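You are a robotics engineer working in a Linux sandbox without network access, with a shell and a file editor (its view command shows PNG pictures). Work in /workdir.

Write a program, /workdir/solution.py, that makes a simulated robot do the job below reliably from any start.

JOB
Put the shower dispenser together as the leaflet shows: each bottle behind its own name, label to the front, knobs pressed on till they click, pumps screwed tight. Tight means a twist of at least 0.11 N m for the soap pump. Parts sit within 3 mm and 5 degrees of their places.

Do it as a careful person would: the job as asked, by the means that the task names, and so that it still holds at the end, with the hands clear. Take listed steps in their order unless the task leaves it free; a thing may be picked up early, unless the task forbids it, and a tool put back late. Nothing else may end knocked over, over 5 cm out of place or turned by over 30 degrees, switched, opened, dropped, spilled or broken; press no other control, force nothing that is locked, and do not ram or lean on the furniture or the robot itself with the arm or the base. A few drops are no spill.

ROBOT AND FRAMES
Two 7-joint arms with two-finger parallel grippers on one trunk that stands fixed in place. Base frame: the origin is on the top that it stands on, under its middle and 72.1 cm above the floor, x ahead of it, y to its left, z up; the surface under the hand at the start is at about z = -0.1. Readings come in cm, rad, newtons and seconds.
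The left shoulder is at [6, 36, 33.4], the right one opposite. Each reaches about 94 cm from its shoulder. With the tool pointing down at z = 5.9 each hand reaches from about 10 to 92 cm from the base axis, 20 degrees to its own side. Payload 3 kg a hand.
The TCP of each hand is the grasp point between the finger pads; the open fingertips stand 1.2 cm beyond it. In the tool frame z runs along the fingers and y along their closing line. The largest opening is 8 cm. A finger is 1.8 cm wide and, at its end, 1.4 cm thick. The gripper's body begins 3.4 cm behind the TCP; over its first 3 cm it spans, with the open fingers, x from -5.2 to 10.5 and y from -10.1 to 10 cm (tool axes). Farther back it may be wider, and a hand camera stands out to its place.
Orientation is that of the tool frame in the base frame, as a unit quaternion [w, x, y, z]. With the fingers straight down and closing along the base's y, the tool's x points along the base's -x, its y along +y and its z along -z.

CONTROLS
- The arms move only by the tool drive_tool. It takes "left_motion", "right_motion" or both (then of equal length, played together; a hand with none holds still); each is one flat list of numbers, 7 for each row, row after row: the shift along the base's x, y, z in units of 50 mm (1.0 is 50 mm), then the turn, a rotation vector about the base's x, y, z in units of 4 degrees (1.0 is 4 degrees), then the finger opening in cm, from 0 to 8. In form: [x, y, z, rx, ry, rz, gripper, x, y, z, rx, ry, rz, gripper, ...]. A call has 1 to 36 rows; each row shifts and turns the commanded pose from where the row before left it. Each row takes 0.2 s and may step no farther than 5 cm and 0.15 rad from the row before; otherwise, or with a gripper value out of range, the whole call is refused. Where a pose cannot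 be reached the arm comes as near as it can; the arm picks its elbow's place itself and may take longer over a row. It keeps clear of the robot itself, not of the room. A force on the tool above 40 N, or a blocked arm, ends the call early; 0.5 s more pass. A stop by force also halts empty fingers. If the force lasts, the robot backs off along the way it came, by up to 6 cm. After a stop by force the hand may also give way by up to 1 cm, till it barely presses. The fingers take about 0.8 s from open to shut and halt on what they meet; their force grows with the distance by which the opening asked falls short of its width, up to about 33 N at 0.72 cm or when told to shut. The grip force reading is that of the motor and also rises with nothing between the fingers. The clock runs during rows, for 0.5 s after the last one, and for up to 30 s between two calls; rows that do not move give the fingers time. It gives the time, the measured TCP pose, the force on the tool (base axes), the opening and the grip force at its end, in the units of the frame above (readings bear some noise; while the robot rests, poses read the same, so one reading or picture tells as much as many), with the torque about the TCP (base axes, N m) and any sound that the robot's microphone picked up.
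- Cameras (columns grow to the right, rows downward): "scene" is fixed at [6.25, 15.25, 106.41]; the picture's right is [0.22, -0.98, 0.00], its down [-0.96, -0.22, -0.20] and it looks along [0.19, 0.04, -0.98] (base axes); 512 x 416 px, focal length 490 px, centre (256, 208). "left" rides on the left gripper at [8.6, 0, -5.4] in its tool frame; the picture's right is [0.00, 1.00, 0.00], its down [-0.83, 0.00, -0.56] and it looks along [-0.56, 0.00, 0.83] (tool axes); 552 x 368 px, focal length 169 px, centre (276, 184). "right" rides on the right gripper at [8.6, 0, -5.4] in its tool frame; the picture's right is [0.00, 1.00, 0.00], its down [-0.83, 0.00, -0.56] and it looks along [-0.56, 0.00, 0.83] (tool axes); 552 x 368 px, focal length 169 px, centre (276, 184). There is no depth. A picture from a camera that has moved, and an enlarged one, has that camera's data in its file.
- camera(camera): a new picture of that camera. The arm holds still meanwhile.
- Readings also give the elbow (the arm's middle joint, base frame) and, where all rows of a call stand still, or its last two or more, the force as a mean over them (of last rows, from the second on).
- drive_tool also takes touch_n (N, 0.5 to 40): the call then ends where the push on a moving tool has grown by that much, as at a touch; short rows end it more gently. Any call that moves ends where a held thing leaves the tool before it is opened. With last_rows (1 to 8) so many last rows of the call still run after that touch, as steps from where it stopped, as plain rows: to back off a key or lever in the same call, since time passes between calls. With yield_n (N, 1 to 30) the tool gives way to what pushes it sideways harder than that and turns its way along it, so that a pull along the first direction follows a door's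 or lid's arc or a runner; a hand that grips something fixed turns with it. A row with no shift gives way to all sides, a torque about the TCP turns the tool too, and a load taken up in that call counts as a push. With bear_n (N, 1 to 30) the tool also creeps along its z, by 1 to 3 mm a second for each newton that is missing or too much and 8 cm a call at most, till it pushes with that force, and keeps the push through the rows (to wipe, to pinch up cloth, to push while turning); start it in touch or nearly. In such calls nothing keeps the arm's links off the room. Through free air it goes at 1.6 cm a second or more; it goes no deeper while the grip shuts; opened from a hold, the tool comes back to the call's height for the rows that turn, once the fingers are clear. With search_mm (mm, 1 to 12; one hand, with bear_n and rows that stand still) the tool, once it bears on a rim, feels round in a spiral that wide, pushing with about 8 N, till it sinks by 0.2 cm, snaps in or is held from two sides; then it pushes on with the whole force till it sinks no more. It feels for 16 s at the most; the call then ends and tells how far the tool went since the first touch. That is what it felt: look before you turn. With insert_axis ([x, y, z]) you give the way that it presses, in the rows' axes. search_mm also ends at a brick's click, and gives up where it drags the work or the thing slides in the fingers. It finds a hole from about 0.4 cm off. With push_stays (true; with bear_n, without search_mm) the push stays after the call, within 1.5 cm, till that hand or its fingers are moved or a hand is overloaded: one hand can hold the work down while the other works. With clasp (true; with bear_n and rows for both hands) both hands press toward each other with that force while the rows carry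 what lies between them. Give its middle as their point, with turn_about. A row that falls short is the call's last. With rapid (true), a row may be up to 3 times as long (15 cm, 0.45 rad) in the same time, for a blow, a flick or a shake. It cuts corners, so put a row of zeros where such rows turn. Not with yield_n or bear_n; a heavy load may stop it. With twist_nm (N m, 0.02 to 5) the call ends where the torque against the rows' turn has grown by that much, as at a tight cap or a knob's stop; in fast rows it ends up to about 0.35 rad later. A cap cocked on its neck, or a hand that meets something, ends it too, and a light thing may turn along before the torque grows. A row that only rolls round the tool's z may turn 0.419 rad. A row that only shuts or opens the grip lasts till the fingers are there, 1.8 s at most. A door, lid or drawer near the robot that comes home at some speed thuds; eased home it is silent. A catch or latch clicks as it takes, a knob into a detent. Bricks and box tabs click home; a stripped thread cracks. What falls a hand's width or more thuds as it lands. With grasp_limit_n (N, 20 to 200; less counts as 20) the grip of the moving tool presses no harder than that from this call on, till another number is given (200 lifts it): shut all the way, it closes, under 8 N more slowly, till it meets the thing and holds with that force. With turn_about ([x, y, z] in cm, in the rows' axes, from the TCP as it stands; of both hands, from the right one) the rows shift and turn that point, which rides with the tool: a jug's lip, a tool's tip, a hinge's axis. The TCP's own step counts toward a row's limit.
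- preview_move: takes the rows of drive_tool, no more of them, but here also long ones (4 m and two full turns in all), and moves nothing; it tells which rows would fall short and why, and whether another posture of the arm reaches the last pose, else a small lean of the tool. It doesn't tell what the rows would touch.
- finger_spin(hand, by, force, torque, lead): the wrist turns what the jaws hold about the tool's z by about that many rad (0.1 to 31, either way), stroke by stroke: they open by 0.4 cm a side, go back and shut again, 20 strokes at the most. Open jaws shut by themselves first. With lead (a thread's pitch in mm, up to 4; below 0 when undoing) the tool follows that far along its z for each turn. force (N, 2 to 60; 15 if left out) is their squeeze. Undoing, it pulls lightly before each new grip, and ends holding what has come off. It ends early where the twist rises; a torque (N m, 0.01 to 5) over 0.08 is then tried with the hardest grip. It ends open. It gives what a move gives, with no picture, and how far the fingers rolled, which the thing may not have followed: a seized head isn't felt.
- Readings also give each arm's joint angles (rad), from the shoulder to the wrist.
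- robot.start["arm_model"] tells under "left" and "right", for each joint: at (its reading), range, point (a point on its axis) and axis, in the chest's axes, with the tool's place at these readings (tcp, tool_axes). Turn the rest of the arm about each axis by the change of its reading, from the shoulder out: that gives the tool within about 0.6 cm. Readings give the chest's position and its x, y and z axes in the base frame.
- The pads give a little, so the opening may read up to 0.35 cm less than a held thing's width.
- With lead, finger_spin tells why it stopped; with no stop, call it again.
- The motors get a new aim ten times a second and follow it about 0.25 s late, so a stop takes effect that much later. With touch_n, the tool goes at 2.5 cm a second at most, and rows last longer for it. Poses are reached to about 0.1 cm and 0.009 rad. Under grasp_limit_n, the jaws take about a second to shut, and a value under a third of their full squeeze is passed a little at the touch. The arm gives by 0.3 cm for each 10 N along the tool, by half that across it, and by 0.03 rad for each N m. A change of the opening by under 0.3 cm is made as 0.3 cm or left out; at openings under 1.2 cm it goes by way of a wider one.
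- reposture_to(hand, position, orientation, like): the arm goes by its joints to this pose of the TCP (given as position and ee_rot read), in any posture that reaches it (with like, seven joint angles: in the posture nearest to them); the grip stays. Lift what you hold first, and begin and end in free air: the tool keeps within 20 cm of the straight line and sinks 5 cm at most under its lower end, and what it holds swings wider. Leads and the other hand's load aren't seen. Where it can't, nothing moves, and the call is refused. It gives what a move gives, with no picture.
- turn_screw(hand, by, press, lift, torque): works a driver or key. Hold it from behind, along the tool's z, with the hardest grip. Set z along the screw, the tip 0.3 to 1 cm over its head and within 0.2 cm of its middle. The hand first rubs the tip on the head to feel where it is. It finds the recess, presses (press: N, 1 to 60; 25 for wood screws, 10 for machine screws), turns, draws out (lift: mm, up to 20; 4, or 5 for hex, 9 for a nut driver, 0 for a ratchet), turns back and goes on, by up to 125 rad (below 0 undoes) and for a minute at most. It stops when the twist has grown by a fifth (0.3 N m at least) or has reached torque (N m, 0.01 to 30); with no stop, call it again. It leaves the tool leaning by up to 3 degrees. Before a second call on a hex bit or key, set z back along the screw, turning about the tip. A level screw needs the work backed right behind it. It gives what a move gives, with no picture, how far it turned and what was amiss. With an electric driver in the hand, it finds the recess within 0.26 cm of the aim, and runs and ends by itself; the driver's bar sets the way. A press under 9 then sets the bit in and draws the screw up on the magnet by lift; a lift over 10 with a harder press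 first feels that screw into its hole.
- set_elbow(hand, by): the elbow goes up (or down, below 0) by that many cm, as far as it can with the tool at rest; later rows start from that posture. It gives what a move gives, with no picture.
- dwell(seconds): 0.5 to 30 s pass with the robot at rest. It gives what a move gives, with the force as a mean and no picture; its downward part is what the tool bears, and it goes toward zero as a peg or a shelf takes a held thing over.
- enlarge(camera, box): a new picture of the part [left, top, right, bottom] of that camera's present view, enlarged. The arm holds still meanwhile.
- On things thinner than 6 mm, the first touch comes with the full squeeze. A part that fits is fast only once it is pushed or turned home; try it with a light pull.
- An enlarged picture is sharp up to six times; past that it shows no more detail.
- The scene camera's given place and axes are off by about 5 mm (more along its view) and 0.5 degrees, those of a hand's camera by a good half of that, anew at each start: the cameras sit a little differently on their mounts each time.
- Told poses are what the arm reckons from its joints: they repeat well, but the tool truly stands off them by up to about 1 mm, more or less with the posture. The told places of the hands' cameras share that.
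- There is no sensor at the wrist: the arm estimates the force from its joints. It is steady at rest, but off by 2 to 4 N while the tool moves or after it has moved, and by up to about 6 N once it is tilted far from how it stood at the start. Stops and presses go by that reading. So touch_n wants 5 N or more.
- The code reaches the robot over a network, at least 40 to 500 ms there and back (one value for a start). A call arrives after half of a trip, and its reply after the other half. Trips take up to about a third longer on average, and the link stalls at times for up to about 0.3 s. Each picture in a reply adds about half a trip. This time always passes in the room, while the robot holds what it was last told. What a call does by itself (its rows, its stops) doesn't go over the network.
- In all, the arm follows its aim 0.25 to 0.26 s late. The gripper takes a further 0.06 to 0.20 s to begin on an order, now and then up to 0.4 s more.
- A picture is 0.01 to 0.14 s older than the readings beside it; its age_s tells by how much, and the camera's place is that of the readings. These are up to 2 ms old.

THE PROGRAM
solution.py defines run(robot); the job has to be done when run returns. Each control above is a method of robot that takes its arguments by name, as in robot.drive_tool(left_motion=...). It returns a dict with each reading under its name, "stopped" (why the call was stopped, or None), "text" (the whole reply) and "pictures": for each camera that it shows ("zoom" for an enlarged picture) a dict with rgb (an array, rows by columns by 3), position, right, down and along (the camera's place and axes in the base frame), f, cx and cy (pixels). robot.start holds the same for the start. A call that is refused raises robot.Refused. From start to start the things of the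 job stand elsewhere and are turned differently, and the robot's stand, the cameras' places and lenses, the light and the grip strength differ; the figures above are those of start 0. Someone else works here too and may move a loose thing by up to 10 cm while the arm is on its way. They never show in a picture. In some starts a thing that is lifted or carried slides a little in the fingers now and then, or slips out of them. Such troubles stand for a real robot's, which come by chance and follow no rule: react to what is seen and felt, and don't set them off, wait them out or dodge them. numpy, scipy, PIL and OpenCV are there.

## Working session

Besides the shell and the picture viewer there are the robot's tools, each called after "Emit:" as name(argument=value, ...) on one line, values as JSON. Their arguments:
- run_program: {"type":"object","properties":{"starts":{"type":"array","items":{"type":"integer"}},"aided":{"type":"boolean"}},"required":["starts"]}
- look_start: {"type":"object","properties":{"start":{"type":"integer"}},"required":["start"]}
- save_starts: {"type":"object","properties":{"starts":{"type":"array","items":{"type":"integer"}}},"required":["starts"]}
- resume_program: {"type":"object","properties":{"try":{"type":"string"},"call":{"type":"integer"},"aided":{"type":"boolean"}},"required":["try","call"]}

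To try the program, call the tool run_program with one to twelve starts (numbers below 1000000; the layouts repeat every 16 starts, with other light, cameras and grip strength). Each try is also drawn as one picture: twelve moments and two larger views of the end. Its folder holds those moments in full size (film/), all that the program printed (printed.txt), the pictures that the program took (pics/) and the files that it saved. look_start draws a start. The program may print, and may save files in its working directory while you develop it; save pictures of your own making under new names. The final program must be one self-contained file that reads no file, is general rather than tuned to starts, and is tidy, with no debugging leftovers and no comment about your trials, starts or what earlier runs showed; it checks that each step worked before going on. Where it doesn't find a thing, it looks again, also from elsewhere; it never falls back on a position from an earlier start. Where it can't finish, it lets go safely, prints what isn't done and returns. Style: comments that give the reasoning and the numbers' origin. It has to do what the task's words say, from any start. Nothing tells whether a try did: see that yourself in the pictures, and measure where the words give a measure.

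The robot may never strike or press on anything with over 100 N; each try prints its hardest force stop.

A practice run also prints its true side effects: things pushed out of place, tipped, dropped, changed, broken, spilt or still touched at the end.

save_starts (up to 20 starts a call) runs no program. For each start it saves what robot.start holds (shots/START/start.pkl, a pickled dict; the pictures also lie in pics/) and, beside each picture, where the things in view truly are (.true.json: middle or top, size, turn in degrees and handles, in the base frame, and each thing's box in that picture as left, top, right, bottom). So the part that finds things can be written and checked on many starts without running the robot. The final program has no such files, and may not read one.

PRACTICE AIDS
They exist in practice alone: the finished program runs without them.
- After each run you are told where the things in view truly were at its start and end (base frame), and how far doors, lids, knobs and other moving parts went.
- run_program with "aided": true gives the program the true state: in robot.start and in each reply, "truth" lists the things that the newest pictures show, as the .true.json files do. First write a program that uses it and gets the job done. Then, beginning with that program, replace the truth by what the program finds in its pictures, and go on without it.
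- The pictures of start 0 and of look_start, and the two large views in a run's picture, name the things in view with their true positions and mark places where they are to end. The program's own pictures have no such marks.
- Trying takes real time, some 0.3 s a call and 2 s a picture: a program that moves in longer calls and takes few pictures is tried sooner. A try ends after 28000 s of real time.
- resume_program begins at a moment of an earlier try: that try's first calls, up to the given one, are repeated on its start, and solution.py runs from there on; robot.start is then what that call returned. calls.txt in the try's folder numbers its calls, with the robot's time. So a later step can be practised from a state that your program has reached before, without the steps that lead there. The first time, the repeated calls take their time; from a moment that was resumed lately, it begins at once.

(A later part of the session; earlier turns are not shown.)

```bash
cd /workdir; cat src/10_basics.py src/20_parts.py src/30_edges.py
```

```text
import contextlib
import itertools

import cv2
import numpy as np
from scipy import ndimage
from scipy.sparse.csgraph import dijkstra
from scipy.spatial import ConvexHull
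from scipy.spatial.transform import Rotation

# ---------------------------------------------------------------------------
# Poses: 4 x 4 matrices, in cm
# ---------------------------------------------------------------------------

HANDS = ("left", "right")
UP = np.array([0.0, 0.0, 1.0])
rad = np.radians


def turn(vector):
    return cv2.Rodrigues(np.asarray(vector, float))[0]


def turn_vector(matrix):
    return Rotation.from_matrix(matrix).as_rotvec()


def frame(place=(0, 0, 0), axes=np.eye(3)):
    pose = np.eye(4)
    pose[:3, :3], pose[:3, 3] = axes, place
    return pose


def shift(x=0.0, y=0.0, z=0.0):
    return frame((x, y, z))


def spin(x=0.0, y=0.0, z=0.0):
    return frame(axes=turn((x, y, z)))


def nudge(six):
    return frame(six[:3], turn(six[3:]))


def inverse(pose):
    return frame(-pose[:3, :3].T @ pose[:3, 3], pose[:3, :3].T)


def apply(pose, points):
    return np.asarray(points, float) @ pose[:3, :3].T + pose[:3, 3]


def unit(vector):
    return vector / np.maximum(np.linalg.norm(vector, axis=-1, keepdims=True), 1e-9)


def wrap(angle, period=2 * np.pi):
    return (angle + period / 2) % period - period / 2


def heading(pose):
    return np.arctan2(pose[1, 0], pose[0, 0])


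def tilt(pose):
    return np.arccos(np.clip(pose[2, 2], -1, 1))


def apart(one, other):
    return np.linalg.norm(one[:3, 3] - other[:3, 3])


def angle_between(one, other):
    return np.linalg.norm(turn_vector(one[:3, :3] @ other[:3, :3].T))


# ---------------------------------------------------------------------------
# Shapes: unions of convex solids, each given by its corners
# ---------------------------------------------------------------------------

def box(x0, x1, y0, y1, z0, z1):
    return np.array(list(itertools.product((x0, x1), (y0, y1), (z0, z1))), float)


def lathe(profile, x=0.0, y=0.0, sides=28):
    """A round solid, from (radius, height) pairs."""
    angles = np.arange(sides) * 2 * np.pi / sides
    return np.array([(x + r * np.cos(a), y + r * np.sin(a), z) for r, z in profile for a in angles])


def rounded(half_x, half_y, radius, profile):
    """A block with round corners, from (inset, height) pairs."""
    points = []
    for quarter, (sx, sy) in enumerate(((1, 1), (-1, 1), (-1, -1), (1, -1))):
        for a in (quarter + np.linspace(0, 1, 4)) * np.pi / 2:
            points += [(sx * (half_x - radius) + (radius - inset) * np.cos(a),
                        sy * (half_y - radius) + (radius - inset) * np.sin(a), z) for inset, z in profile]
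    return np.array(points)


class Shape:
    """Knows which of its edges show from a given place, and what it hides."""

    def __init__(self, solids, spacing=0.4):
        self.solids = solids
        self.corners = np.vstack(solids)
        self.middle = (self.corners.min(0) + self.corners.max(0)) / 2
        self.radius = np.linalg.norm(self.corners - self.middle, axis=1).max()
        self.planes, ends, shares, faces, weights = [], [], [], [], []
        first = 0
        for solid in solids:
            hull = ConvexHull(solid)
            self.planes.append(np.unique(hull.equations.round(5), axis=0).astype(np.float32))
            for i, (triangle, beside) in enumerate(zip(hull.simplices, hull.neighbors)):
                for k, j in enumerate(beside):
                    normals = hull.equations[[i, j], :3]
                    if j < i or normals[0] @ normals[1] > 0.99999:
                        continue
                    a, b = np.delete(triangle, k)
                    length = np.linalg.norm(solid[a] - solid[b])
                    count = max(1, round(length / spacing))
                    ends += [(first + a, first + b)] * count
                    shares += list((np.arange(count) + 0.5) / count)
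                    faces += [normals] * count
                    weights += [length / count / spacing] * count
            first += len(solid)
        self.ends, self.shares = np.array(ends), np.array(shares)[:, None]
        a, b = self.corners[self.ends.T]
        self.points, self.tangents = a + (b - a) * self.shares, unit(b - a)
        self.faces, self.weights = np.array(faces), np.array(weights)
        self.sharp = np.sum(self.faces[:, 0] * self.faces[:, 1], 1) < 0.5

    def hides(self, eye, points, skin=0.012):
        """Which sight lines from the eye to the points pass through the shape, deeper than skin."""
        hidden = np.zeros(len(points), bool)
        rays = (points - eye).astype(np.float32)
        for planes in self.planes:
            outside = (planes[:, :3] @ eye + planes[:, 3] + skin).astype(np.float32)
            rate = rays @ planes[:, :3].T + np.float32(1e-9)
            crossing = -outside / rate
            enter = np.where(rate < 0, crossing, 0).max(1, initial=0)
            leave = np.where(rate > 0, crossing, 1).min(1, initial=1)
            hidden |= enter < leave
        return hidden

    def edges_from(self, eye):
        """Indices of the edge points on an outline or on a sharp crease."""
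        facing = np.einsum("nkj,nj->nk", self.faces, eye - self.points) > 0
        shown = np.flatnonzero((facing[:, 0] != facing[:, 1]) | (facing.all(1) & self.sharp))
        return shown[~self.hides(eye, self.points[shown])]


# ---------------------------------------------------------------------------
# The parts. Sizes (cm) are measured from calibrated close-up pictures.
# A part's origin is under its middle, x runs along it and -y is its front.
# ---------------------------------------------------------------------------

FLOOR = 0.8                 # of the caddy's pockets
ROW_Y = 2.25                # the line of pockets and posts
PITCH = 6.8                 # from pocket to pocket
POST_X = 10.8
SHOULDER = 9.8              # of the seated bottles: the bar lies on it
BAR_THICK = 0.8
BAR_REST = 0.9              # height of the wooden rest that the bar comes on
BOTTLE_HIGH = 11.9
KNOB_HIGH = 2.0
FINGERTIP = 1.2             # beyond the grasp point
DISH_Y = -2.85
RACK_HIGH = 9.4             # the pumps' collars stand on the rack's top
PUMP_TOP = 4.5              # above the collar's lower rim, which is the pump's origin
TUBE = 8.8                  # below it
THREAD_TOP = 11.5           # height of the collar's rim in the caddy where the thread takes it
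LEAD = 0.3                  # of the thread, per turn
THREAD = 4 * np.pi          # it is two turns long, so the nozzle ends as it was set on

CADDY = Shape([
    box(-12, 12, -5.55, 5.55, 0, 0.55),
    box(-9.8, 9.8, -0.77, -0.43, 0.3, 4.1),
    box(-9.8, 9.8, 4.95, 5.25, 0.3, 4.75),
    box(-9.7, 9.7, -5.15, -4.95, 0.3, 1.0),
    *[solid for s in (1, -1) for solid in (
        box(s * 2.7, s * 4.1, -0.5, 5.0, 0.3, 3.45),
        box(s * 9.5, s * 9.79, -0.5, 5.0, 0.3, 3.45),
        box(s * 9.5, s * 9.69, -5.0, -0.6, 0.3, 1.0),
        lathe([(0.6, 0.3), (0.6, 9.7)], s * POST_X, ROW_Y, 20),
        lathe([(0.4, 9), (0.4, 11.65), (0.26, 11.95)], s * POST_X, ROW_Y, 20))]], 0.5)
# Openings are drawn as thin lids, which gives their rims as edges.
DISH = Shape([rounded(9.4, 2.0, 0.5, [(0.2, 0), (0, 0.4), (0, 1.4), (0.1, 1.5)]),
              rounded(9.08, 1.68, 0.2, [(0, 1.45), (0, 1.501)])])
BOTTLE = Shape([rounded(2.6, 2.6, 0.5, [(0.49, 0), (0.25, 0.07), (0.07, 0.25), (0, 0.5),
                                        (0, 8.5), (0.07, 8.75), (0.25, 8.93), (0.49, 9)]),
                lathe([(1.2, 8.5), (1.2, 11.8), (1.1, BOTTLE_HIGH)]),
                lathe([(0.89, 11.85), (0.89, BOTTLE_HIGH + 0.001)])], 0.25)
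BAR = Shape([box(-12, 12, -2, 2, 0, BAR_THICK),
             *[lathe([(r, 0.75), (r, BAR_THICK + 0.001)], x)
               for x, r in ((-POST_X, 0.46), (-PITCH, 1.29), (0, 1.29), (PITCH, 1.29), (POST_X, 0.46))]])
KNOB = Shape([lathe([(0.95, 0), (0.95, 1.55), (0.8, 1.83), (0.4, KNOB_HIGH)]),
              lathe([(0.42, -0.001), (0.42, 0.05)])], 0.12)
PUMP = Shape([lathe([(1.6, 0), (1.6, 1.8), (1.42, 2.1)]),
              lathe([(0.44, 1), (0.44, 3.6)]),
              lathe([(1.15, 3.3), (1.15, 4.4), (1.06, PUMP_TOP)]),
              box(-0.39, 0.39, -3.58, -0.5, 3.75, 4.3),
              lathe([(0.25, -TUBE), (0.25, 1)], sides=12)], 0.2)
NOZZLE = Shape(PUMP.solids[3:4], 0.2)
RACK_HOLES = [(x, 0, RACK_HIGH) for x in (-7, 0, 7)]
RACK = Shape([box(-10.5, 10.5, -2.1, 2.1, 8.5, RACK_HIGH),
              box(-10.49, -9.5, -2.09, 2.09, 0, 9), box(9.5, 10.49, -2.09, 2.09, 0, 9),
              *[lathe([(0.58, z - 0.05), (0.58, z + 0.001)], x) for x, _, z in RACK_HOLES]], 0.4)
LEAFLET_SHEET = Shape([box(-21, 21, 0, 0.2, 0, 30.4)], 30)
LEAFLET_LEAN = shift(0, -9.65, 0.15) @ spin(x=rad(-30))
LEAFLET = Shape([apply(LEAFLET_LEAN, LEAFLET_SHEET.corners)], 1.5)

# One finger, from its pad's face (y = 0) outward, in tool axes: dark pad, metal tip, shank.
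FINGER = Shape([np.array([(s * x, y, z) for s in (1, -1) for x, y, z in corners]) for corners in (
    ((0.88, 0, -0.54), (1.09, 0.83, -0.71), (0.88, 0, 0.8), (0.7, 0, 1.11), (0.4, 0, 1.21),
     (1.09, 0.83, 0.74), (0.85, 0.83, 1.0)),
    ((1.08, 0.8, -0.7), (1.08, 1.29, -0.7), (1.08, 0.8, 0.74), (1.08, 1.29, 0.64), (0.85, 1.25, 0.95)),
    ((1.07, 0.69, -0.72), (1.07, 1.43, -0.72), (1.07, 1.85, -2.6), (1.07, 2.6, -2.6),
     (1.07, 1.85, -3.7), (1.07, 2.6, -3.7)))], 0.08)
PALM = Shape([box(-2.2, 2.2, -30, 30, -9, -3.55)], 9)


# ---------------------------------------------------------------------------
# Pictures, and fitting shapes to their edges
# ---------------------------------------------------------------------------

# The hand camera's given place in the tool frame (columns: right, down, along).
MOUNT = frame((8.62, 0.02, -5.355), Rotation.from_matrix(
    [[-0.0016, -0.8268, -0.5625], [1.0, -0.0016, -0.0005], [-0.0005, -0.5625, 0.8268]]).as_matrix())


class View:
    """A picture with its camera. mount_error is that camera's live calibration (6 numbers)."""

    def __init__(self, picture, camera, mount_error, opening=None):
        self.rgb = np.ascontiguousarray(picture["rgb"][..., :3], np.uint8)
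        self.f = picture["f"]
        self.centre = np.array([picture["cx"], picture["cy"]]) - 0.5      # as array indices
        self.size = np.array(self.rgb.shape[1::-1])
        axes = np.array([picture["right"], picture["down"], picture["along"]], float).T
        self.told = frame(picture["position"], Rotation.from_matrix(axes).as_matrix())
        self.camera, self.mount_error, self.opening = camera, mount_error, opening
        self.tool = self.told @ inverse(MOUNT)
        self._smooth = {}

    @property
    def pose(self):
        return self.told @ nudge(self.mount_error)

    def pixels(self, in_camera):
        return in_camera[..., :2] / np.maximum(in_camera[..., 2:], 0.1) * self.f + self.centre

    def project(self, points):
        return self.pixels(apply(inverse(self.pose), points))

    def contains(self, pixels, margin=2):
        return np.all((pixels >= margin) & (pixels <= self.size - 1 - margin), -1)

    def rays(self, pixels):
        flat = (np.asarray(pixels, float) - self.centre) / self.f
        return np.concatenate([flat, np.ones_like(flat[..., :1])], -1) @ self.pose[:3, :3].T

    def on_level(self, pixels, z):
        """Where the sight lines of these pixels meet a level plane."""
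        rays, eye = self.rays(pixels), self.pose[:3, 3]
        return eye + rays * (z - eye[2]) / np.minimum(rays[..., 2:], -1e-3)

    def smooth(self, blur):
        """Log colours, so that an edge is as strong in shade as in light."""
        if blur not in self._smooth:
            self._smooth[blur] = cv2.GaussianBlur(np.log(self.rgb + np.float32(40)), (0, 0), blur)
        return self._smooth[blur]

    def fingers(self):
        half = shift(y=self.opening / 2)
        return [(FINGER, self.tool @ half), (FINGER, self.tool @ spin(z=np.pi) @ half)]

    def shows(self, points, screens=(), own_hand=True):
        """Which points are in the picture and behind none of the (shape, pose) screens."""
        shown = self.contains(self.project(points)) & (apply(inverse(self.pose), points)[:, 2] > 1)
        if self.opening is not None:
            screens = [*screens, (PALM, self.tool), *(self.fingers() if own_hand else [])]
        for shape, pose in screens:
            back = inverse(pose)
            shown[shown] = ~shape.hides(apply(back, self.pose[:3, 3]), apply(back, points[shown]), -0.06)
        return shown


def sample(image, pixels):
    grid = np.asarray(pixels, np.float32)
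    flat = grid.reshape(-1, grid.shape[-2], 2)
    values = cv2.remap(image, flat, None, cv2.INTER_LINEAR, borderMode=cv2.BORDER_REPLICATE)
    return values.reshape(grid.shape[:-1] + image.shape[2:])


class Sighting:
    """One shape in one picture. locate(x) gives its pose in the camera for the unknowns x."""

    STEPS = 9           # samples to each side of an expected edge
    FAINT = 0.035       # log colour change per sample at which an edge counts half

    def __init__(self, view, shape, locate, screens=(), weight=1.0):
        self.view, self.shape, self.locate, self.screens, self.weight = view, shape, locate, screens, weight

    def search(self, x, reach):
        """Collect the strongest colour edges within reach (cm) across each expected edge."""
        view, shape, pose = self.view, self.shape, self.locate(x)
        shown = shape.edges_from(inverse(pose)[:3, 3])
        shown = shown[view.shows(apply(view.pose @ pose, shape.points[shown]), self.screens, shape is not FINGER)]
        self.shown, self.points = shown, shape.points[shown]
        if not len(shown):
            return
        seen = apply(pose, self.points)
        self.start = view.pixels(seen)
        run = view.pixels(apply(pose, self.points + 0.01 * shape.tangents[shown])) - self.start
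        self.px_per_cm = view.f / np.median(seen[:, 2])
        # An edge seen end on tells little.
        self.worth = shape.weights[shown] * np.minimum(1, np.linalg.norm(run, axis=1) / (0.01 * self.px_per_cm))
        along = unit(run)
        self.across = along[:, ::-1] * (1, -1)
        self.step = float(np.clip(np.round(reach * self.px_per_cm / self.STEPS), 1, 12))
        offsets = np.arange(-self.STEPS - 2, self.STEPS + 3) * self.step
        line = self.start[:, None] + offsets[:, None] * self.across[:, None]
        image = view.smooth(0.3 + 0.5 * self.step)
        colours = np.mean([sample(image, line + k * self.step * along[:, None]) for k in (-2, -0.7, 0.7, 2)], 0)
        change = np.linalg.norm(colours[:, 2:] - colours[:, :-2], axis=2) / 2
        change *= view.contains(line[:, 1:-1], 1)
        before, here, after = change[:, :-2], change[:, 1:-1], change[:, 2:]
        peaks = np.where((here > before) & (here >= after), here, 0)
        places = offsets[2:-2] + self.step * (before - after) / np.minimum(2 * (before + after - 2 * here), -1e-9)
        best = np.argsort(-peaks, 1)[:, :4]
        peaks = np.take_along_axis(peaks, best, 1)
        self.found = np.where(peaks > 0, np.take_along_axis(places, best, 1), 0)
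        # Faint edges count less, and so do those beside a much stronger one.
        self.strength = peaks ** 2 / (peaks ** 2 + self.FAINT ** 2) * peaks / (peaks[:, :1] + 1e-9)

    def moved(self, x):
        return np.sum((self.view.pixels(apply(self.locate(x), self.points)) - self.start) * self.across, 1)

    def pull(self, now, width):
        """For each point: how far off its likely edge is (px), and how sure that match is."""
        gaps = self.found - now[:, None]
        match = self.strength * np.exp(-0.5 * (gaps / width) ** 2)
        total = match.sum(1)
        return (match * gaps).sum(1) / (total + 1e-9), total / (total + 0.15)

    def support(self, x):
        """The share of the expected edges that the picture really has."""
        self.search(x, 0)
        if len(self.points) < 8:
            return 0.0
        sure = self.pull(self.moved(x), max(1.0, 0.025 * self.px_per_cm))[1]
        return float(np.average(sure, weights=self.worth))


def fit(sightings, spread, reaches=(0.8, 0.3, 0.0), x=None):
    """Unknowns (prior: 0 +- spread) that lay the shapes on the edges, searched coarse to fine."""
    spread = np.asarray(spread, float)
    x = np.zeros(len(spread)) if x is None else x.copy()
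    free = np.flatnonzero(spread > 0)
    for reach in reaches:
        linear = []
        for s in sightings:
            s.search(x, reach)
            if len(s.points):
                slopes = [s.moved(x + 1e-4 * (np.arange(len(x)) == k)) / 1e-4 for k in free]
                linear.append((s, np.array(slopes).T))
        change = np.zeros(len(free))
        for width in (5, 4, 3, 2.5, 2, 1.5, 1.5) if reach else (3, 2, 1.5, 1.2, 1.2):
            normal = np.diag(spread[free] ** -2.0)
            slope = -normal @ (x[free] + change)
            for s, jacobian in linear:
                gap, sure = s.pull(jacobian @ change, width * s.step)
                # Neighbouring points err together, so each is trusted to two samples only.
                weight = s.weight * s.worth * sure / (2.0 * s.step) ** 2
                normal = normal + jacobian.T @ (jacobian * weight[:, None])
                slope = slope + jacobian.T @ (weight * gap)
            change += np.linalg.solve(normal, slope)
        x[free] += change
    return x
```

```bash
cd /workdir; cat src/40_arm.py src/45_room.py src/50_find.py
```

```text
# ---------------------------------------------------------------------------
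# Arm kinematics
# ---------------------------------------------------------------------------

class Arm:
    """The joint chain given in the start's arm model. All methods take many postures at once."""

    def __init__(self, start, hand):
        model = start["arm_model"][hand]
        chest = frame(start["chest position"], np.array(start["chest axes"], float).T)
        self.at = np.array(model["at"])
        self.low, self.high = np.array(model["range"]).T
        self.points = apply(chest, model["point"])
        self.axes = unit(np.array(model["axis"]) @ chest[:3, :3].T)
        self.tool = chest @ frame(model["tcp"], Rotation.from_matrix(np.array(model["tool_axes"]).T).as_matrix())
        self.shoulder = self.points[0]
        self.roll_sign = np.sign(self.axes[6] @ self.tool[:3, 2])
        self.cross = np.array([np.cross(np.eye(3), axis) for axis in self.axes])
        self.ball_links = ARM_BALLS[:, 0].astype(int)
        upright = self.chain(np.zeros(7))[0]
        self.ball_centres = np.array([apply(inverse(upright[link]), self.shoulder + ball[1:4])
                                      for link, ball in zip(self.ball_links, ARM_BALLS)])

    def chain(self, joints):
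        """How each link has moved from the model's posture: (postures, 7, 4, 4)."""
        angles = (np.atleast_2d(joints) - self.at)[..., None, None]
        turns = np.eye(3) + np.sin(angles) * self.cross + (1 - np.cos(angles)) * (self.cross @ self.cross)
        links = np.zeros(turns.shape[:2] + (4, 4))
        links[..., :3, :3], links[..., 3, 3] = turns, 1
        links[..., :3, 3] = self.points - (turns @ self.points[..., None])[..., 0]
        for k in range(1, 7):
            links[:, k] = links[:, k - 1] @ links[:, k]
        return links

    def tool_pose(self, joints):
        return self.chain(joints)[:, 6] @ self.tool

    def balls(self, joints):
        links = self.chain(joints)[:, self.ball_links]
        return (links[..., :3, :3] @ self.ball_centres[..., None])[..., 0] + links[..., :3, 3], ARM_BALLS[:, 4]

    def joint_lines(self, links):
        turns = links[..., :3, :3]
        return (turns @ self.points[..., None])[..., 0] + links[..., :3, 3], (turns @ self.axes[..., None])[..., 0]

    def solve(self, goals, seeds, rounds=40, spare=0.04):
        """Damped least squares from each seed: the postures, and which of them reach their goal."""
        joints = np.array(seeds, float)
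        goals = np.broadcast_to(goals, (len(joints), 4, 4))
        todo = np.arange(len(joints))
        for _ in range(rounds):
            links = self.chain(joints[todo])
            tool = links[:, 6] @ self.tool
            # A radian counts as much as 20 cm.
            error = np.hstack([(goals[todo, :3, 3] - tool[:, :3, 3]) / 20,
                               turn_vector(goals[todo, :3, :3] @ tool[:, :3, :3].transpose(0, 2, 1))])
            size = np.linalg.norm(error, axis=1)
            points, axes = self.joint_lines(links)
            slopes = np.concatenate([np.cross(axes, tool[:, None, :3, 3] - points) / 20, axes], 2)
            free = np.ones((len(todo), 7, 1))
            for _ in range(2):      # the second pass leaves out the joints that ran into a limit
                used = slopes * free
                damping = (0.0005 + 0.03 * np.minimum(size, 1))[:, None, None] * np.eye(6)
                step = (used @ np.linalg.solve(used.transpose(0, 2, 1) @ used + damping, error[..., None]))[..., 0]
                aim = joints[todo] + step / np.maximum(1, np.abs(step).max(1, keepdims=True) / 0.5)
                free[((aim < self.low + spare) & (joints[todo] < self.low + spare + 0.01))
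                     | ((aim > self.high - spare) & (joints[todo] > self.high - spare - 0.01))] = 0
            going = size > 5e-4
            todo = todo[going]
            joints[todo] = np.clip(aim[going], self.low + spare, self.high - spare)
            if not len(todo):
                break
        return joints, ~np.isin(np.arange(len(joints)), todo)

    def seeds(self, goal, extra, random):
        """First guesses: elbow up and swung by various amounts, and for hard places some random ones."""
        out = goal[:3, 3] - 20 * goal[:3, 2] - self.shoulder
        bearing = np.arctan2(out[1], out[0]) * self.axes[0, 2]
        lean, bend = (np.interp(np.hypot(*out[:2]), (25, 80), ends) for ends in ((-0.7, 0.9), (2.9, 1.1)))
        seeds = [(bearing + swing, lean, -swing, bend, 0, 1.1, 0) for swing in (0, 0.6, -0.6, 1.3, -1.3)]
        seeds += [(bearing + 0.3 * side, 0.3, 0, 2.8, 2 * side, 0.1, 0) for side in (1, -1) if extra]
        seeds = np.vstack([seeds, random.uniform((bearing - 2, -1.5, -2.5, bend, -2.7, -0.3, 0),
                                                 (bearing + 2, 1.5, 2.5, bend, 2.7, 2, 0), (extra, 7))])
        across = goal[:3, 0] @ self.tool_pose(seeds)[:, :3, :2]
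        middle = (self.low[6] + self.high[6]) / 2
        seeds[:, 6] = middle + wrap(self.roll_sign * np.arctan2(across[:, 1], across[:, 0]) - middle)
        return np.clip(seeds, self.low + 0.1, self.high - 0.1)

    def awkwardness(self, joints):
        """A cost that grows near the joints' limits, near full stretch and with a twisted arm."""
        spare = np.minimum(joints - self.low, self.high - joints)
        return (25 * np.sum(np.maximum(0.3 - spare, 0) ** 2, -1) + 8 * np.maximum(1.2 - joints[..., 3], 0) ** 2
                + 0.25 * joints[..., 2] ** 2 + 0.5 * joints[..., 4] ** 2)


# ---------------------------------------------------------------------------
# What is in the way
# ---------------------------------------------------------------------------

# Balls (link, x, y, z, radius) that cover an arm of this make, from its shoulder, all joints at zero.
ARM_BALLS = np.array([
    (0, 0, -7.5, 0, 6), (0, 0, -2, 0, 6.5), (1, 0, 2, 0, 6.5), (1, 0, 7.5, 0, 6), (1, 0, 3, 7, 6.5),
    (1, 0, 0, 13, 6.2), (1, 0, 0, 18, 6), (2, 0, 0, 22, 6), (2, 3, 2, 27, 6), (2, 8.2, 6, 31.6, 5.6),
    (2, 8.2, 2, 31.6, 5.8), (3, 8.2, -2, 31.6, 5.8), (3, 8.2, -6, 31.6, 5.6), (3, 2, -1, 37, 6),
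    (3, 0, 0, 42, 6), (4, 0, 0, 48, 6), (4, 0, 4.5, 52, 5), (4, 0, 8, 57, 3.6), (4, 0, 9, 62, 3.6),
    (4, 0, 8, 70, 5.4), (4, 0, 3, 70, 5.4), (5, 0, -1, 70, 5.4), (5, -8.8, 0, 65.5, 5.2),
    (5, -8.8, 0, 71, 4.9), (6, -8.8, 0, 75.8, 4.6)])
# The same for the hand (x, y, z, radius in the tool frame): the body's underside, its bulk, the plug on
# its back, the camera with its strut, and the wrist's rim with its side grip and cable.
HAND_BALLS = np.array(
    [(x, y, -4.7, 1.3) for x in (-1, 1) for y in np.linspace(-8.9, 8.9, 11)]
    + [(0, y, z, 2.4) for y in np.linspace(-7.9, 7.9, 7) for z in (-6.5, -8.9)]
    + [(-4.1, y, z, 1.2) for y in (-0.8, 0.8) for z in (-5.3, -6.4, -7.5)]
    + [(9.3, y, -6.3, 1.7) for y in (-0.5, 0.5)] + [(6.6, 0, -7.7, 1.3), (4, 0, -9, 1.4)]
    + [(3 * np.cos(a), 3 * np.sin(a), -12.2, 1.6) for a in rad(np.arange(0, 360, 36))]
    + [(x, -6.8, -12.7, 2.1) for x in (-1.7, 1.7)] + [(0, 8.5, -11.5, 2)])
HAND_HULL = np.array([(0, y, -7, 4.5) for y in (-6.5, 0, 6.5)] + [(8, 0, -6.5, 3.5), (0, -5, -12, 4.5)]
                     + [(0, y, -1.5, 3.5) for y in (-3, 3)])
FINGER_BALLS = np.array([(x, y, z, 0.45) for x in (-0.62, 0.62) for y in (0.45, 0.95) for z in (0.75, 0)]
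                        + [(x, y, z, 0.7) for x in (-0.45, 0.45) for y, z in ((1.3, -1), (1.9, -1.9), (2.1, -2.9))])
# The robot's own fixed parts: the arms' feet and first links, and the scene camera's foot and boom.
FOOT = Shape([rounded(11.4, 9.5, 7, [(0, 0), (0, 5)]) - (4.1, 0, 0),
              rounded(10, 7.2, 7, [(0, 0), (0, 14)]) - (3.3, 0, 0), lathe([(6.2, 0), (6.2, 37)])], 9)
PLATE = Shape([box(-17, 9.5, -10.5, 10.5, -0.5, 0)], 30)
STAND = Shape([lathe([(6, 0), (6, 6)]), box(-12, 5, -3.5, 3.5, 0, 12.5)], 9)
BOOM = Shape([lathe([(2.6, 0), (2.6, 100)])], 50)
BOOM_POSE = shift(-0.8, 0, 8) @ spin(y=rad(-12))


class Blocks:
    """Shapes as round-cornered blocks, for measuring distances."""

    def __init__(self, placed):
        rows = []
        for shape, pose in placed:
            for solid in shape.solids:
                middle, half = (solid.max(0) + solid.min(0)) / 2, np.ptp(solid, axis=0) / 2
                radius = (half[:2].sum() - np.abs(solid - middle)[:, :2].sum(1).max()) / (2 - np.sqrt(2))
                rows.append((inverse(pose @ frame(middle)), half, min(radius, *half[:2]), apply(pose, solid)))
        self.rows = [(back, half, radius, spots.min(0), spots.max(0)) for back, half, radius, spots in rows]

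    def gap(self, centres, radii, far=6.0):
        """For each posture (first axis) the least gap between its balls and the blocks, up to far."""
        gaps = np.full(centres.shape[:2], far)
        reach = np.broadcast_to(radii, gaps.shape)
        x, y, z = np.ascontiguousarray(centres.transpose(2, 0, 1))
        wide = reach + far
        for back, half, radius, low, high in self.rows:
            near = (z - wide < high[2]) & (y - wide < high[1]) & (y + wide > low[1]) \
                & (x - wide < high[0]) & (x + wide > low[0])
            if near.any():
                out = np.abs(apply(back, centres[near])) - half + (radius, radius, 0)
                side = np.hypot(*np.maximum(out[:, :2], 0).T) + np.minimum(out[:, :2].max(1), 0) - radius
                distance = np.hypot(np.maximum(side, 0), np.maximum(out[:, 2], 0)) \
                    + np.minimum(np.maximum(side, out[:, 2]), 0)
                gaps[near] = np.minimum(gaps[near], distance - reach[near])
        return gaps.min(1)


def carried(poses, balls):
    """Centres and radii of balls that ride on each of the poses."""
    return balls[:, :3] @ poses[:, :3, :3].transpose(0, 2, 1) + poses[:, None, :3, 3], balls[:, 3]


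def finger_balls(opening):
    one = FINGER_BALLS + (0, opening / 2, 0, 0)
    return np.vstack([one, one * (1, -1, 1, 1)])


def ball_gap(one, other):
    distances = np.linalg.norm(one[0][:, :, None] - other[0][:, None], axis=3)
    return (distances - one[1][:, None] - other[1]).min((1, 2))


class Room:
    """The table, the walls at three of its edges, and the things on it."""

    def __init__(self, things):
        self.things = things
        self.level = 0.0            # the top's height
        self.cruise = 28.0          # travel stays above this: anything might stand lower down, unseen or moved
        self.table, self.width = None, None
        self.bar_rest = None        # where the bar first lay: its wooden rest stays there

    def wall_gap(self, centres, radii):
        local = apply(inverse(self.table), centres)
        return (np.minimum(-local[..., 0], self.width / 2 - np.abs(local[..., 1])) - radii).min(-1)

    def is_over_table(self, point, inset=0.0):
        x, y, _ = apply(inverse(self.table), point)
        return inset < -x < TABLE_DEEP - inset and abs(y) < self.width / 2 - inset

    def placed(self, but=()):
        names = [thing.name for thing in but]
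        return [(thing.shape, thing.pose) for thing in self.things if thing.pose is not None and thing.name not in names]

    def blocks(self, but=(), extra=()):
        # The leaflet leans back; an upright block round it would claim the air above it.
        return Blocks([(LEAFLET_SHEET, pose @ LEAFLET_LEAN) if shape is LEAFLET else (shape, pose)
                       for shape, pose in [*self.placed(but), *extra]])


# ---------------------------------------------------------------------------
# Finding things by colour and outline
# ---------------------------------------------------------------------------

# Hues as (log red/green, log green/blue). Taken against the wooden top they hardly change with
# the light or the camera.
WOOD_HUE = np.array([0.34, 0.44])
HUES = {"wood": (0, 0), "grey": (-0.27, -0.33), "teal": (-0.85, -0.33), "pink": (0.22, -0.45), "orange": (0.3, 0.12)}
BOTTLE_NAMES = {"teal": "shampoo", "pink": "conditioner", "orange": "body wash"}     # plates and bottles match
TABLE_WIDE, TABLE_DEEP = 152, 83


class Colours:
    """How much each pixel of a picture looks like wood, a bottle, a pale part or a dark one (0 to 1)."""

    def __init__(self, rgb):
        logs = np.log(cv2.GaussianBlur(rgb.astype(np.float32), (0, 0), 0.8) + 4)
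        light, hue = logs.mean(2), logs[..., :2] - logs[..., 1:]
        wood_hue, wood_light = WOOD_HUE, np.median(light)
        for within in (0.17, 0.08):
            wood = np.linalg.norm(hue[::3, ::3] - wood_hue, axis=2) < within
            if wood.mean() > 0.03:
                wood_hue, wood_light = np.median(hue[::3, ::3][wood], 0), np.median(light[::3, ::3][wood])
        away = np.array([np.sum((hue - np.float32(wood_hue + h)) ** 2, 2) for h in HUES.values()])
        odds = np.exp((away.min(0) - away) / 0.02)
        self.maps = dict(zip(HUES, odds / odds.sum(0)))
        light = light - wood_light
        self.maps["pale"] = self.maps["grey"] * np.clip((light + 0.4) / 0.3, 0, 1)
        # Near black the hue is mostly noise and reflection.
        self.maps["dark"] = np.maximum(self.maps["grey"] * np.clip((0.2 - light) / 0.3, 0, 1),
                                       np.clip((-0.8 - light) / 0.3, 0, 1))
        self.maps["print"] = 1 - self.maps["wood"]

    def __getitem__(self, name):
        return self.maps[name]


class Thing:
    """Something on the table. pose is None as long as it isn't known where it is."""

    def __init__(self, name, shape, colour, rests, period=2 * np.pi):
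        self.name, self.shape, self.colour = name, shape, colour
        self.rests = rests          # the ways it can lie on the table, the usual one first
        self.period = period        # the turn about its z after which its outline is the same
        self.pose = None
        self.askew = False          # whether it lies otherwise than in its usual way
        self.last_pose = None       # where to begin looking for it
        self.bearers = []           # things that it stands in or on, which don't hide it

    @property
    def middle(self):
        return apply(self.pose, self.shape.middle)

    def lose(self):
        if self.pose is not None:
            self.pose, self.last_pose = None, self.pose

    def aligned(self, pose, like):
        """Of the poses that look the same as this one, that nearest to another."""
        turned = heading(inverse(like) @ pose)
        return pose @ spin(z=(wrap(turned, self.period) if self.period else 0) - turned)

    def corners(self):
        return apply(self.pose, self.shape.corners)


def outline(shape, to_pixels, size):
    """The shape's filled outline, as far as it has the part's colour."""
    mask = np.zeros(size, np.uint8)
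    for index, solid in enumerate(shape.solids[:4] if shape is PUMP else shape.solids):
        corners = np.clip(to_pixels(solid) * 8, -1e5, 1e5).round().astype(np.int32)
        is_hole = shape is BAR and index > 0
        cv2.fillConvexPoly(mask, cv2.convexHull(corners), int(not is_hole), shift=3)
    return mask


def rim_around(mask, width):
    width = max(2, int(round(width)))
    grown = cv2.dilate(mask, cv2.getStructuringElement(cv2.MORPH_ELLIPSE, (2 * width + 1,) * 2))
    return grown - mask


def covered(view, placed):
    """The pixels that these (shape, pose) pairs take up, with a little to spare."""
    mask = np.zeros(view.rgb.shape[:2], np.uint8)
    for shape, pose in placed:
        to_camera = inverse(view.pose) @ pose
        for solid in shape.solids:
            points = apply(to_camera, solid)
            front, behind = points[points[:, 2] >= 1], points[points[:, 2] < 1]
            if len(front):
                cuts = behind[:, None] + (front - behind[:, None]) \
                    * ((1 - behind[:, None, 2:]) / (front[:, 2:] - behind[:, None, 2:]))
                pixels = view.pixels(np.vstack([front, cuts.reshape(-1, 3)]))
                cv2.fillConvexPoly(mask, cv2.convexHull(np.clip(pixels, -3e4, 3e4).round().astype(np.int32)), 1)
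    return cv2.dilate(mask, np.ones((5, 5), np.uint8)) > 0


def robot_pixels(view, fixed, balls):
    """The pixels that show the robot itself."""
    own = [(PALM, view.tool), *view.fingers()] if view.opening is not None else []
    mask = covered(view, fixed + own).astype(np.uint8)
    for centre, radius in zip(apply(inverse(view.pose), balls[0]), balls[1]):
        if centre[2] > radius + 2:
            # Off the picture's middle a ball's image is drawn out.
            size = (radius + 0.7) * view.f * np.linalg.norm(centre) / centre[2] ** 2
            cv2.circle(mask, tuple(int(v) for v in view.pixels(centre)), int(size), 1, -1)
    return mask > 0


def likeness(view, thing, pose, hidden):
    """The thing's colour inside its outline less that around it, and the share of it that is in sight."""
    middle = apply(inverse(view.pose) @ pose, thing.shape.middle)
    corners = view.project(apply(pose, thing.shape.corners))
    if middle[2] < 2:
        return 0.0, 0.0
    width = 0.5 * view.f / middle[2]
    low = np.maximum(corners.min(0) - width - 3, -view.size)
    high = np.minimum(corners.max(0) + width + 3, 2 * view.size)
    if np.any(high - low < 3):
        return 0.0, 0.0
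    step = max(1.0, width / 4)
    grid = np.dstack(np.meshgrid(np.arange(low[0], high[0], step), np.arange(low[1], high[1], step)))
    inside = outline(thing.shape, lambda solid: (view.project(apply(pose, solid)) - low) / step, grid.shape[:2])
    seen = view.contains(grid, 0) & (sample(hidden.astype(np.uint8), grid) == 0)
    colour = sample(view.colours[thing.colour], grid)
    within, around = colour[(inside > 0) & seen], colour[(rim_around(inside, width / step) > 0) & seen]
    if len(within) < 6:
        return 0.0, 0.0
    return float(within.mean() - around.sum() / (len(around) + 1)), len(within) / inside.sum()


def search_view(view, thing, rest, level, hidden, headings=None):
    """(score, pose) wherever the thing's outline, lying this way on the table, matches its colour."""
    shape = thing.shape
    body = apply(rest, np.vstack(shape.solids[:4]) if shape is PUMP else shape.corners)
    z = level + (0 if shape in (CADDY, LEAFLET) else (body[:, 2].min() + body[:, 2].max()) / 2)
    size = np.linalg.norm(body[:, :2], axis=1).max()
    cell = float(np.clip(size / 22, 0.2, 1.0))
    if headings is None:
        period = thing.period if tilt(rest) < 0.1 else 2 * np.pi
        headings = np.linspace(0, period, int(np.ceil(period * (4 + size / 3))) or 1, endpoint=False)
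    colour = np.where(hidden, np.float32(0.4), view.colours[thing.colour])
    marked = cv2.morphologyEx((colour > 0.6).astype(np.uint8), cv2.MORPH_OPEN, np.ones((3, 3), np.uint8))
    spots = view.on_level(np.argwhere(marked)[::2, ::-1], z)
    eye = view.pose[:3, 3]
    spots = spots[np.linalg.norm(spots - eye, axis=1) < 2.6 * (eye[2] - z)]
    # The outline changes with the direction of sight, so it is drawn anew for each tile of the table.
    tile = max(8, size)
    tiles, counts = np.unique(np.round(spots[:, :2] / tile), axis=0, return_counts=True)
    found = []
    for x, y in tiles[counts >= 3] * tile:
        def flatten(points):
            return ((eye + (points - eye) * (z - eye[2]) / np.minimum(points[:, 2:] - eye[2], -3))[:, :2]
                    - (x, y)) / cell

        poses = [shift(x, y, level) @ spin(z=angle) @ rest for angle in headings]
        half = int(min(max(np.abs(flatten(apply(pose @ inverse(rest), body))).max() for pose in poses) + 5, 70))
        reach = int((tile / 2 + 2) / cell) + 2      # the tiles overlap, lest a match fall between them
        steps = np.arange(-half - reach, half + reach + 1) * cell
        pixels = view.project(np.stack(np.broadcast_arrays(x + steps, y + steps[:, None], z), 2))
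        patch = np.where(view.contains(pixels, 0), sample(colour, pixels), np.float32(0.4))
        scores = []
        for pose in poses:
            inside = outline(shape, lambda solid: flatten(apply(pose, solid)) + half, (2 * half + 1,) * 2)
            around = rim_around(inside, 0.7 / cell)
            pattern = np.float32(inside / max(inside.sum(), 1) - around / max(around.sum(), 1))
            scores.append(cv2.matchTemplate(patch, pattern, cv2.TM_CCORR))
        best, which = np.max(scores, 0), np.argmax(scores, 0)
        for row, column in np.argwhere((best == ndimage.maximum_filter(best, 11)) & (best > 0.3)):
            if 0 < row < 2 * reach and 0 < column < 2 * reach:
                found.append((best[row, column],
                              shift((column - reach) * cell, (row - reach) * cell) @ poses[which[row, column]]))
    return found


def search_space(views, hidden, thing, spot, level, blocks):
    """(score, pose) of poses near a spot, at any height and lean, in which all views show the thing's colour."""
    random, cell, shape = np.random.default_rng(0), 0.3, thing.shape
    side = np.arange(-shape.radius - 7, shape.radius + 7, cell)
    grid = np.stack(np.meshgrid(spot[0] + side, spot[1] + side, level + np.arange(0, 17, cell), indexing="ij"), -1)
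    field = np.ones(grid.shape[:3], np.float32)
    for view, mask in zip(views, hidden):
        pixels = view.project(grid)
        colour = sample(np.where(mask, np.float32(0.4), view.colours[thing.colour]), pixels)
        field *= np.where(view.contains(pixels, 0), np.maximum(colour, 0.01), 0.4) ** (1 / len(views))
    likely = field > 0.2
    field[likely] *= blocks.gap(grid[likely][:, None], 0.0, 1.0) > -0.2
    solids = [solid for solid in shape.solids[:4] if np.ptp(solid[:, 2]) > 0.1]
    inner = np.vstack([random.dirichlet(np.full(len(solid), 1 / len(solid)), 64 // len(solids)) @ solid for solid in solids])
    centre = inner.mean(0)
    inner -= centre
    # Random poses that each cover a likely cell climb the field, the poorer ones dropping out as it sharpens.
    odds = field.ravel().astype(float) ** 10 + 1e-30
    turns = Rotation.random(20000, random_state=random).as_matrix()
    places = grid.reshape(-1, 3)[random.choice(len(odds), len(turns), p=odds / odds.sum())]
    places -= np.einsum("nij,nj->ni", turns, inner[random.integers(len(inner), size=len(turns))])
    for tries, step, keep in ((1, 1, 400), (30, 0.8, 250), (30, 0.6, 150), (40, 0.4, 100), (60, 0.3, 80), (60, 0.15, 80)):
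        wild = random.normal(0, step, (len(places), tries, 6)) * np.linspace(0, 1, tries)[:, None]
        twists = Rotation.from_rotvec(wild[..., 3:].reshape(-1, 3) / inner.std() / 2).as_matrix()
        places, turns = places[:, None] + wild[..., :3], twists.reshape(-1, tries, 3, 3) @ turns[:, None]
        cells = (inner @ turns.swapaxes(2, 3) + places[:, :, None] - grid[0, 0, 0]) / cell
        scores = ndimage.map_coordinates(ndimage.gaussian_filter(field, 0.5 * step / cell), cells.T, order=1).mean(0).T
        kept = np.argsort(-scores.max(1))[:keep]
        places, turns, scores = (table[kept, scores[kept].argmax(1)] for table in (places, turns, scores))
    return [(score, frame(place - axes @ centre, axes)) for score, place, axes in zip(scores, places, turns)]


def distinct(thing, found, count):
    """The best few of these (score, pose) pairs, without near repeats."""
    kept = []
    for score, pose in sorted(found, key=lambda entry: -entry[0]):
        if len(kept) < count and all(apart(pose, other) > 0.8 or angle_between(thing.aligned(pose, other), other) > 0.3
                                     for _, other in kept):
            kept.append((score, pose))
    return kept


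def find_table(views):
    """The table's pose (origin in the middle of its far edge, x into the wall there) and its width."""
    span = np.arange(-150, 150.0)
    evidence = np.zeros((2, len(span), len(span)), np.float32)
    for view in views:
        pixels = view.project(np.stack(np.broadcast_arrays(span[:, None], span, 0), 2))
        seen = view.contains(pixels) & (sample(view.robot.astype(np.uint8), pixels) == 0)
        evidence = np.maximum(evidence, [seen * sample(view.colours["wood"], pixels), seen])
    wood = ndimage.binary_opening(evidence[0] > 0.6, iterations=2).astype(np.float32)
    vote = np.float32(wood - 0.7 * evidence[1] * (1 - wood))
    trials = []
    for degrees in np.arange(-80, 80.1, 0.5):
        matrix = cv2.getRotationMatrix2D((150, 150), -degrees, 1)
        totals = [cv2.integral(cv2.warpAffine(layer, matrix, wood.shape)) for layer in (wood, vote)]
        # Sums over everything short of a far edge (rows) and between two side edges (columns).
        woods, votes = (total[:, TABLE_WIDE:] - total[:, :-TABLE_WIDE] for total in totals)
        # The floor is wooden too, so wood may go on at the near edge, but not into the walls.
        score = votes[TABLE_DEEP:] - votes[:-TABLE_DEEP] + 1.5 * (woods[TABLE_DEEP:] - wood.sum())
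        trials.append((score.max(), degrees, *np.unravel_index(score.argmax(), score.shape)))
    _, degrees, near, right = max(trials)
    turned = cv2.warpAffine(vote, cv2.getRotationMatrix2D((150, 150), -degrees, 1), wood.shape)
    strips = turned[near:near + TABLE_DEEP, right:right + TABLE_WIDE].sum(0)
    # Each side edge is drawn in over the last strips that aren't clearly wood.
    right, left = right + np.sum(strips[:4] <= 0), right + TABLE_WIDE - np.sum(strips[-4:] <= 0)
    middle = np.array([near + TABLE_DEEP, (left + right) / 2]) + span[0] - 0.5
    return spin(z=rad(degrees)) @ shift(*middle), left - right
```

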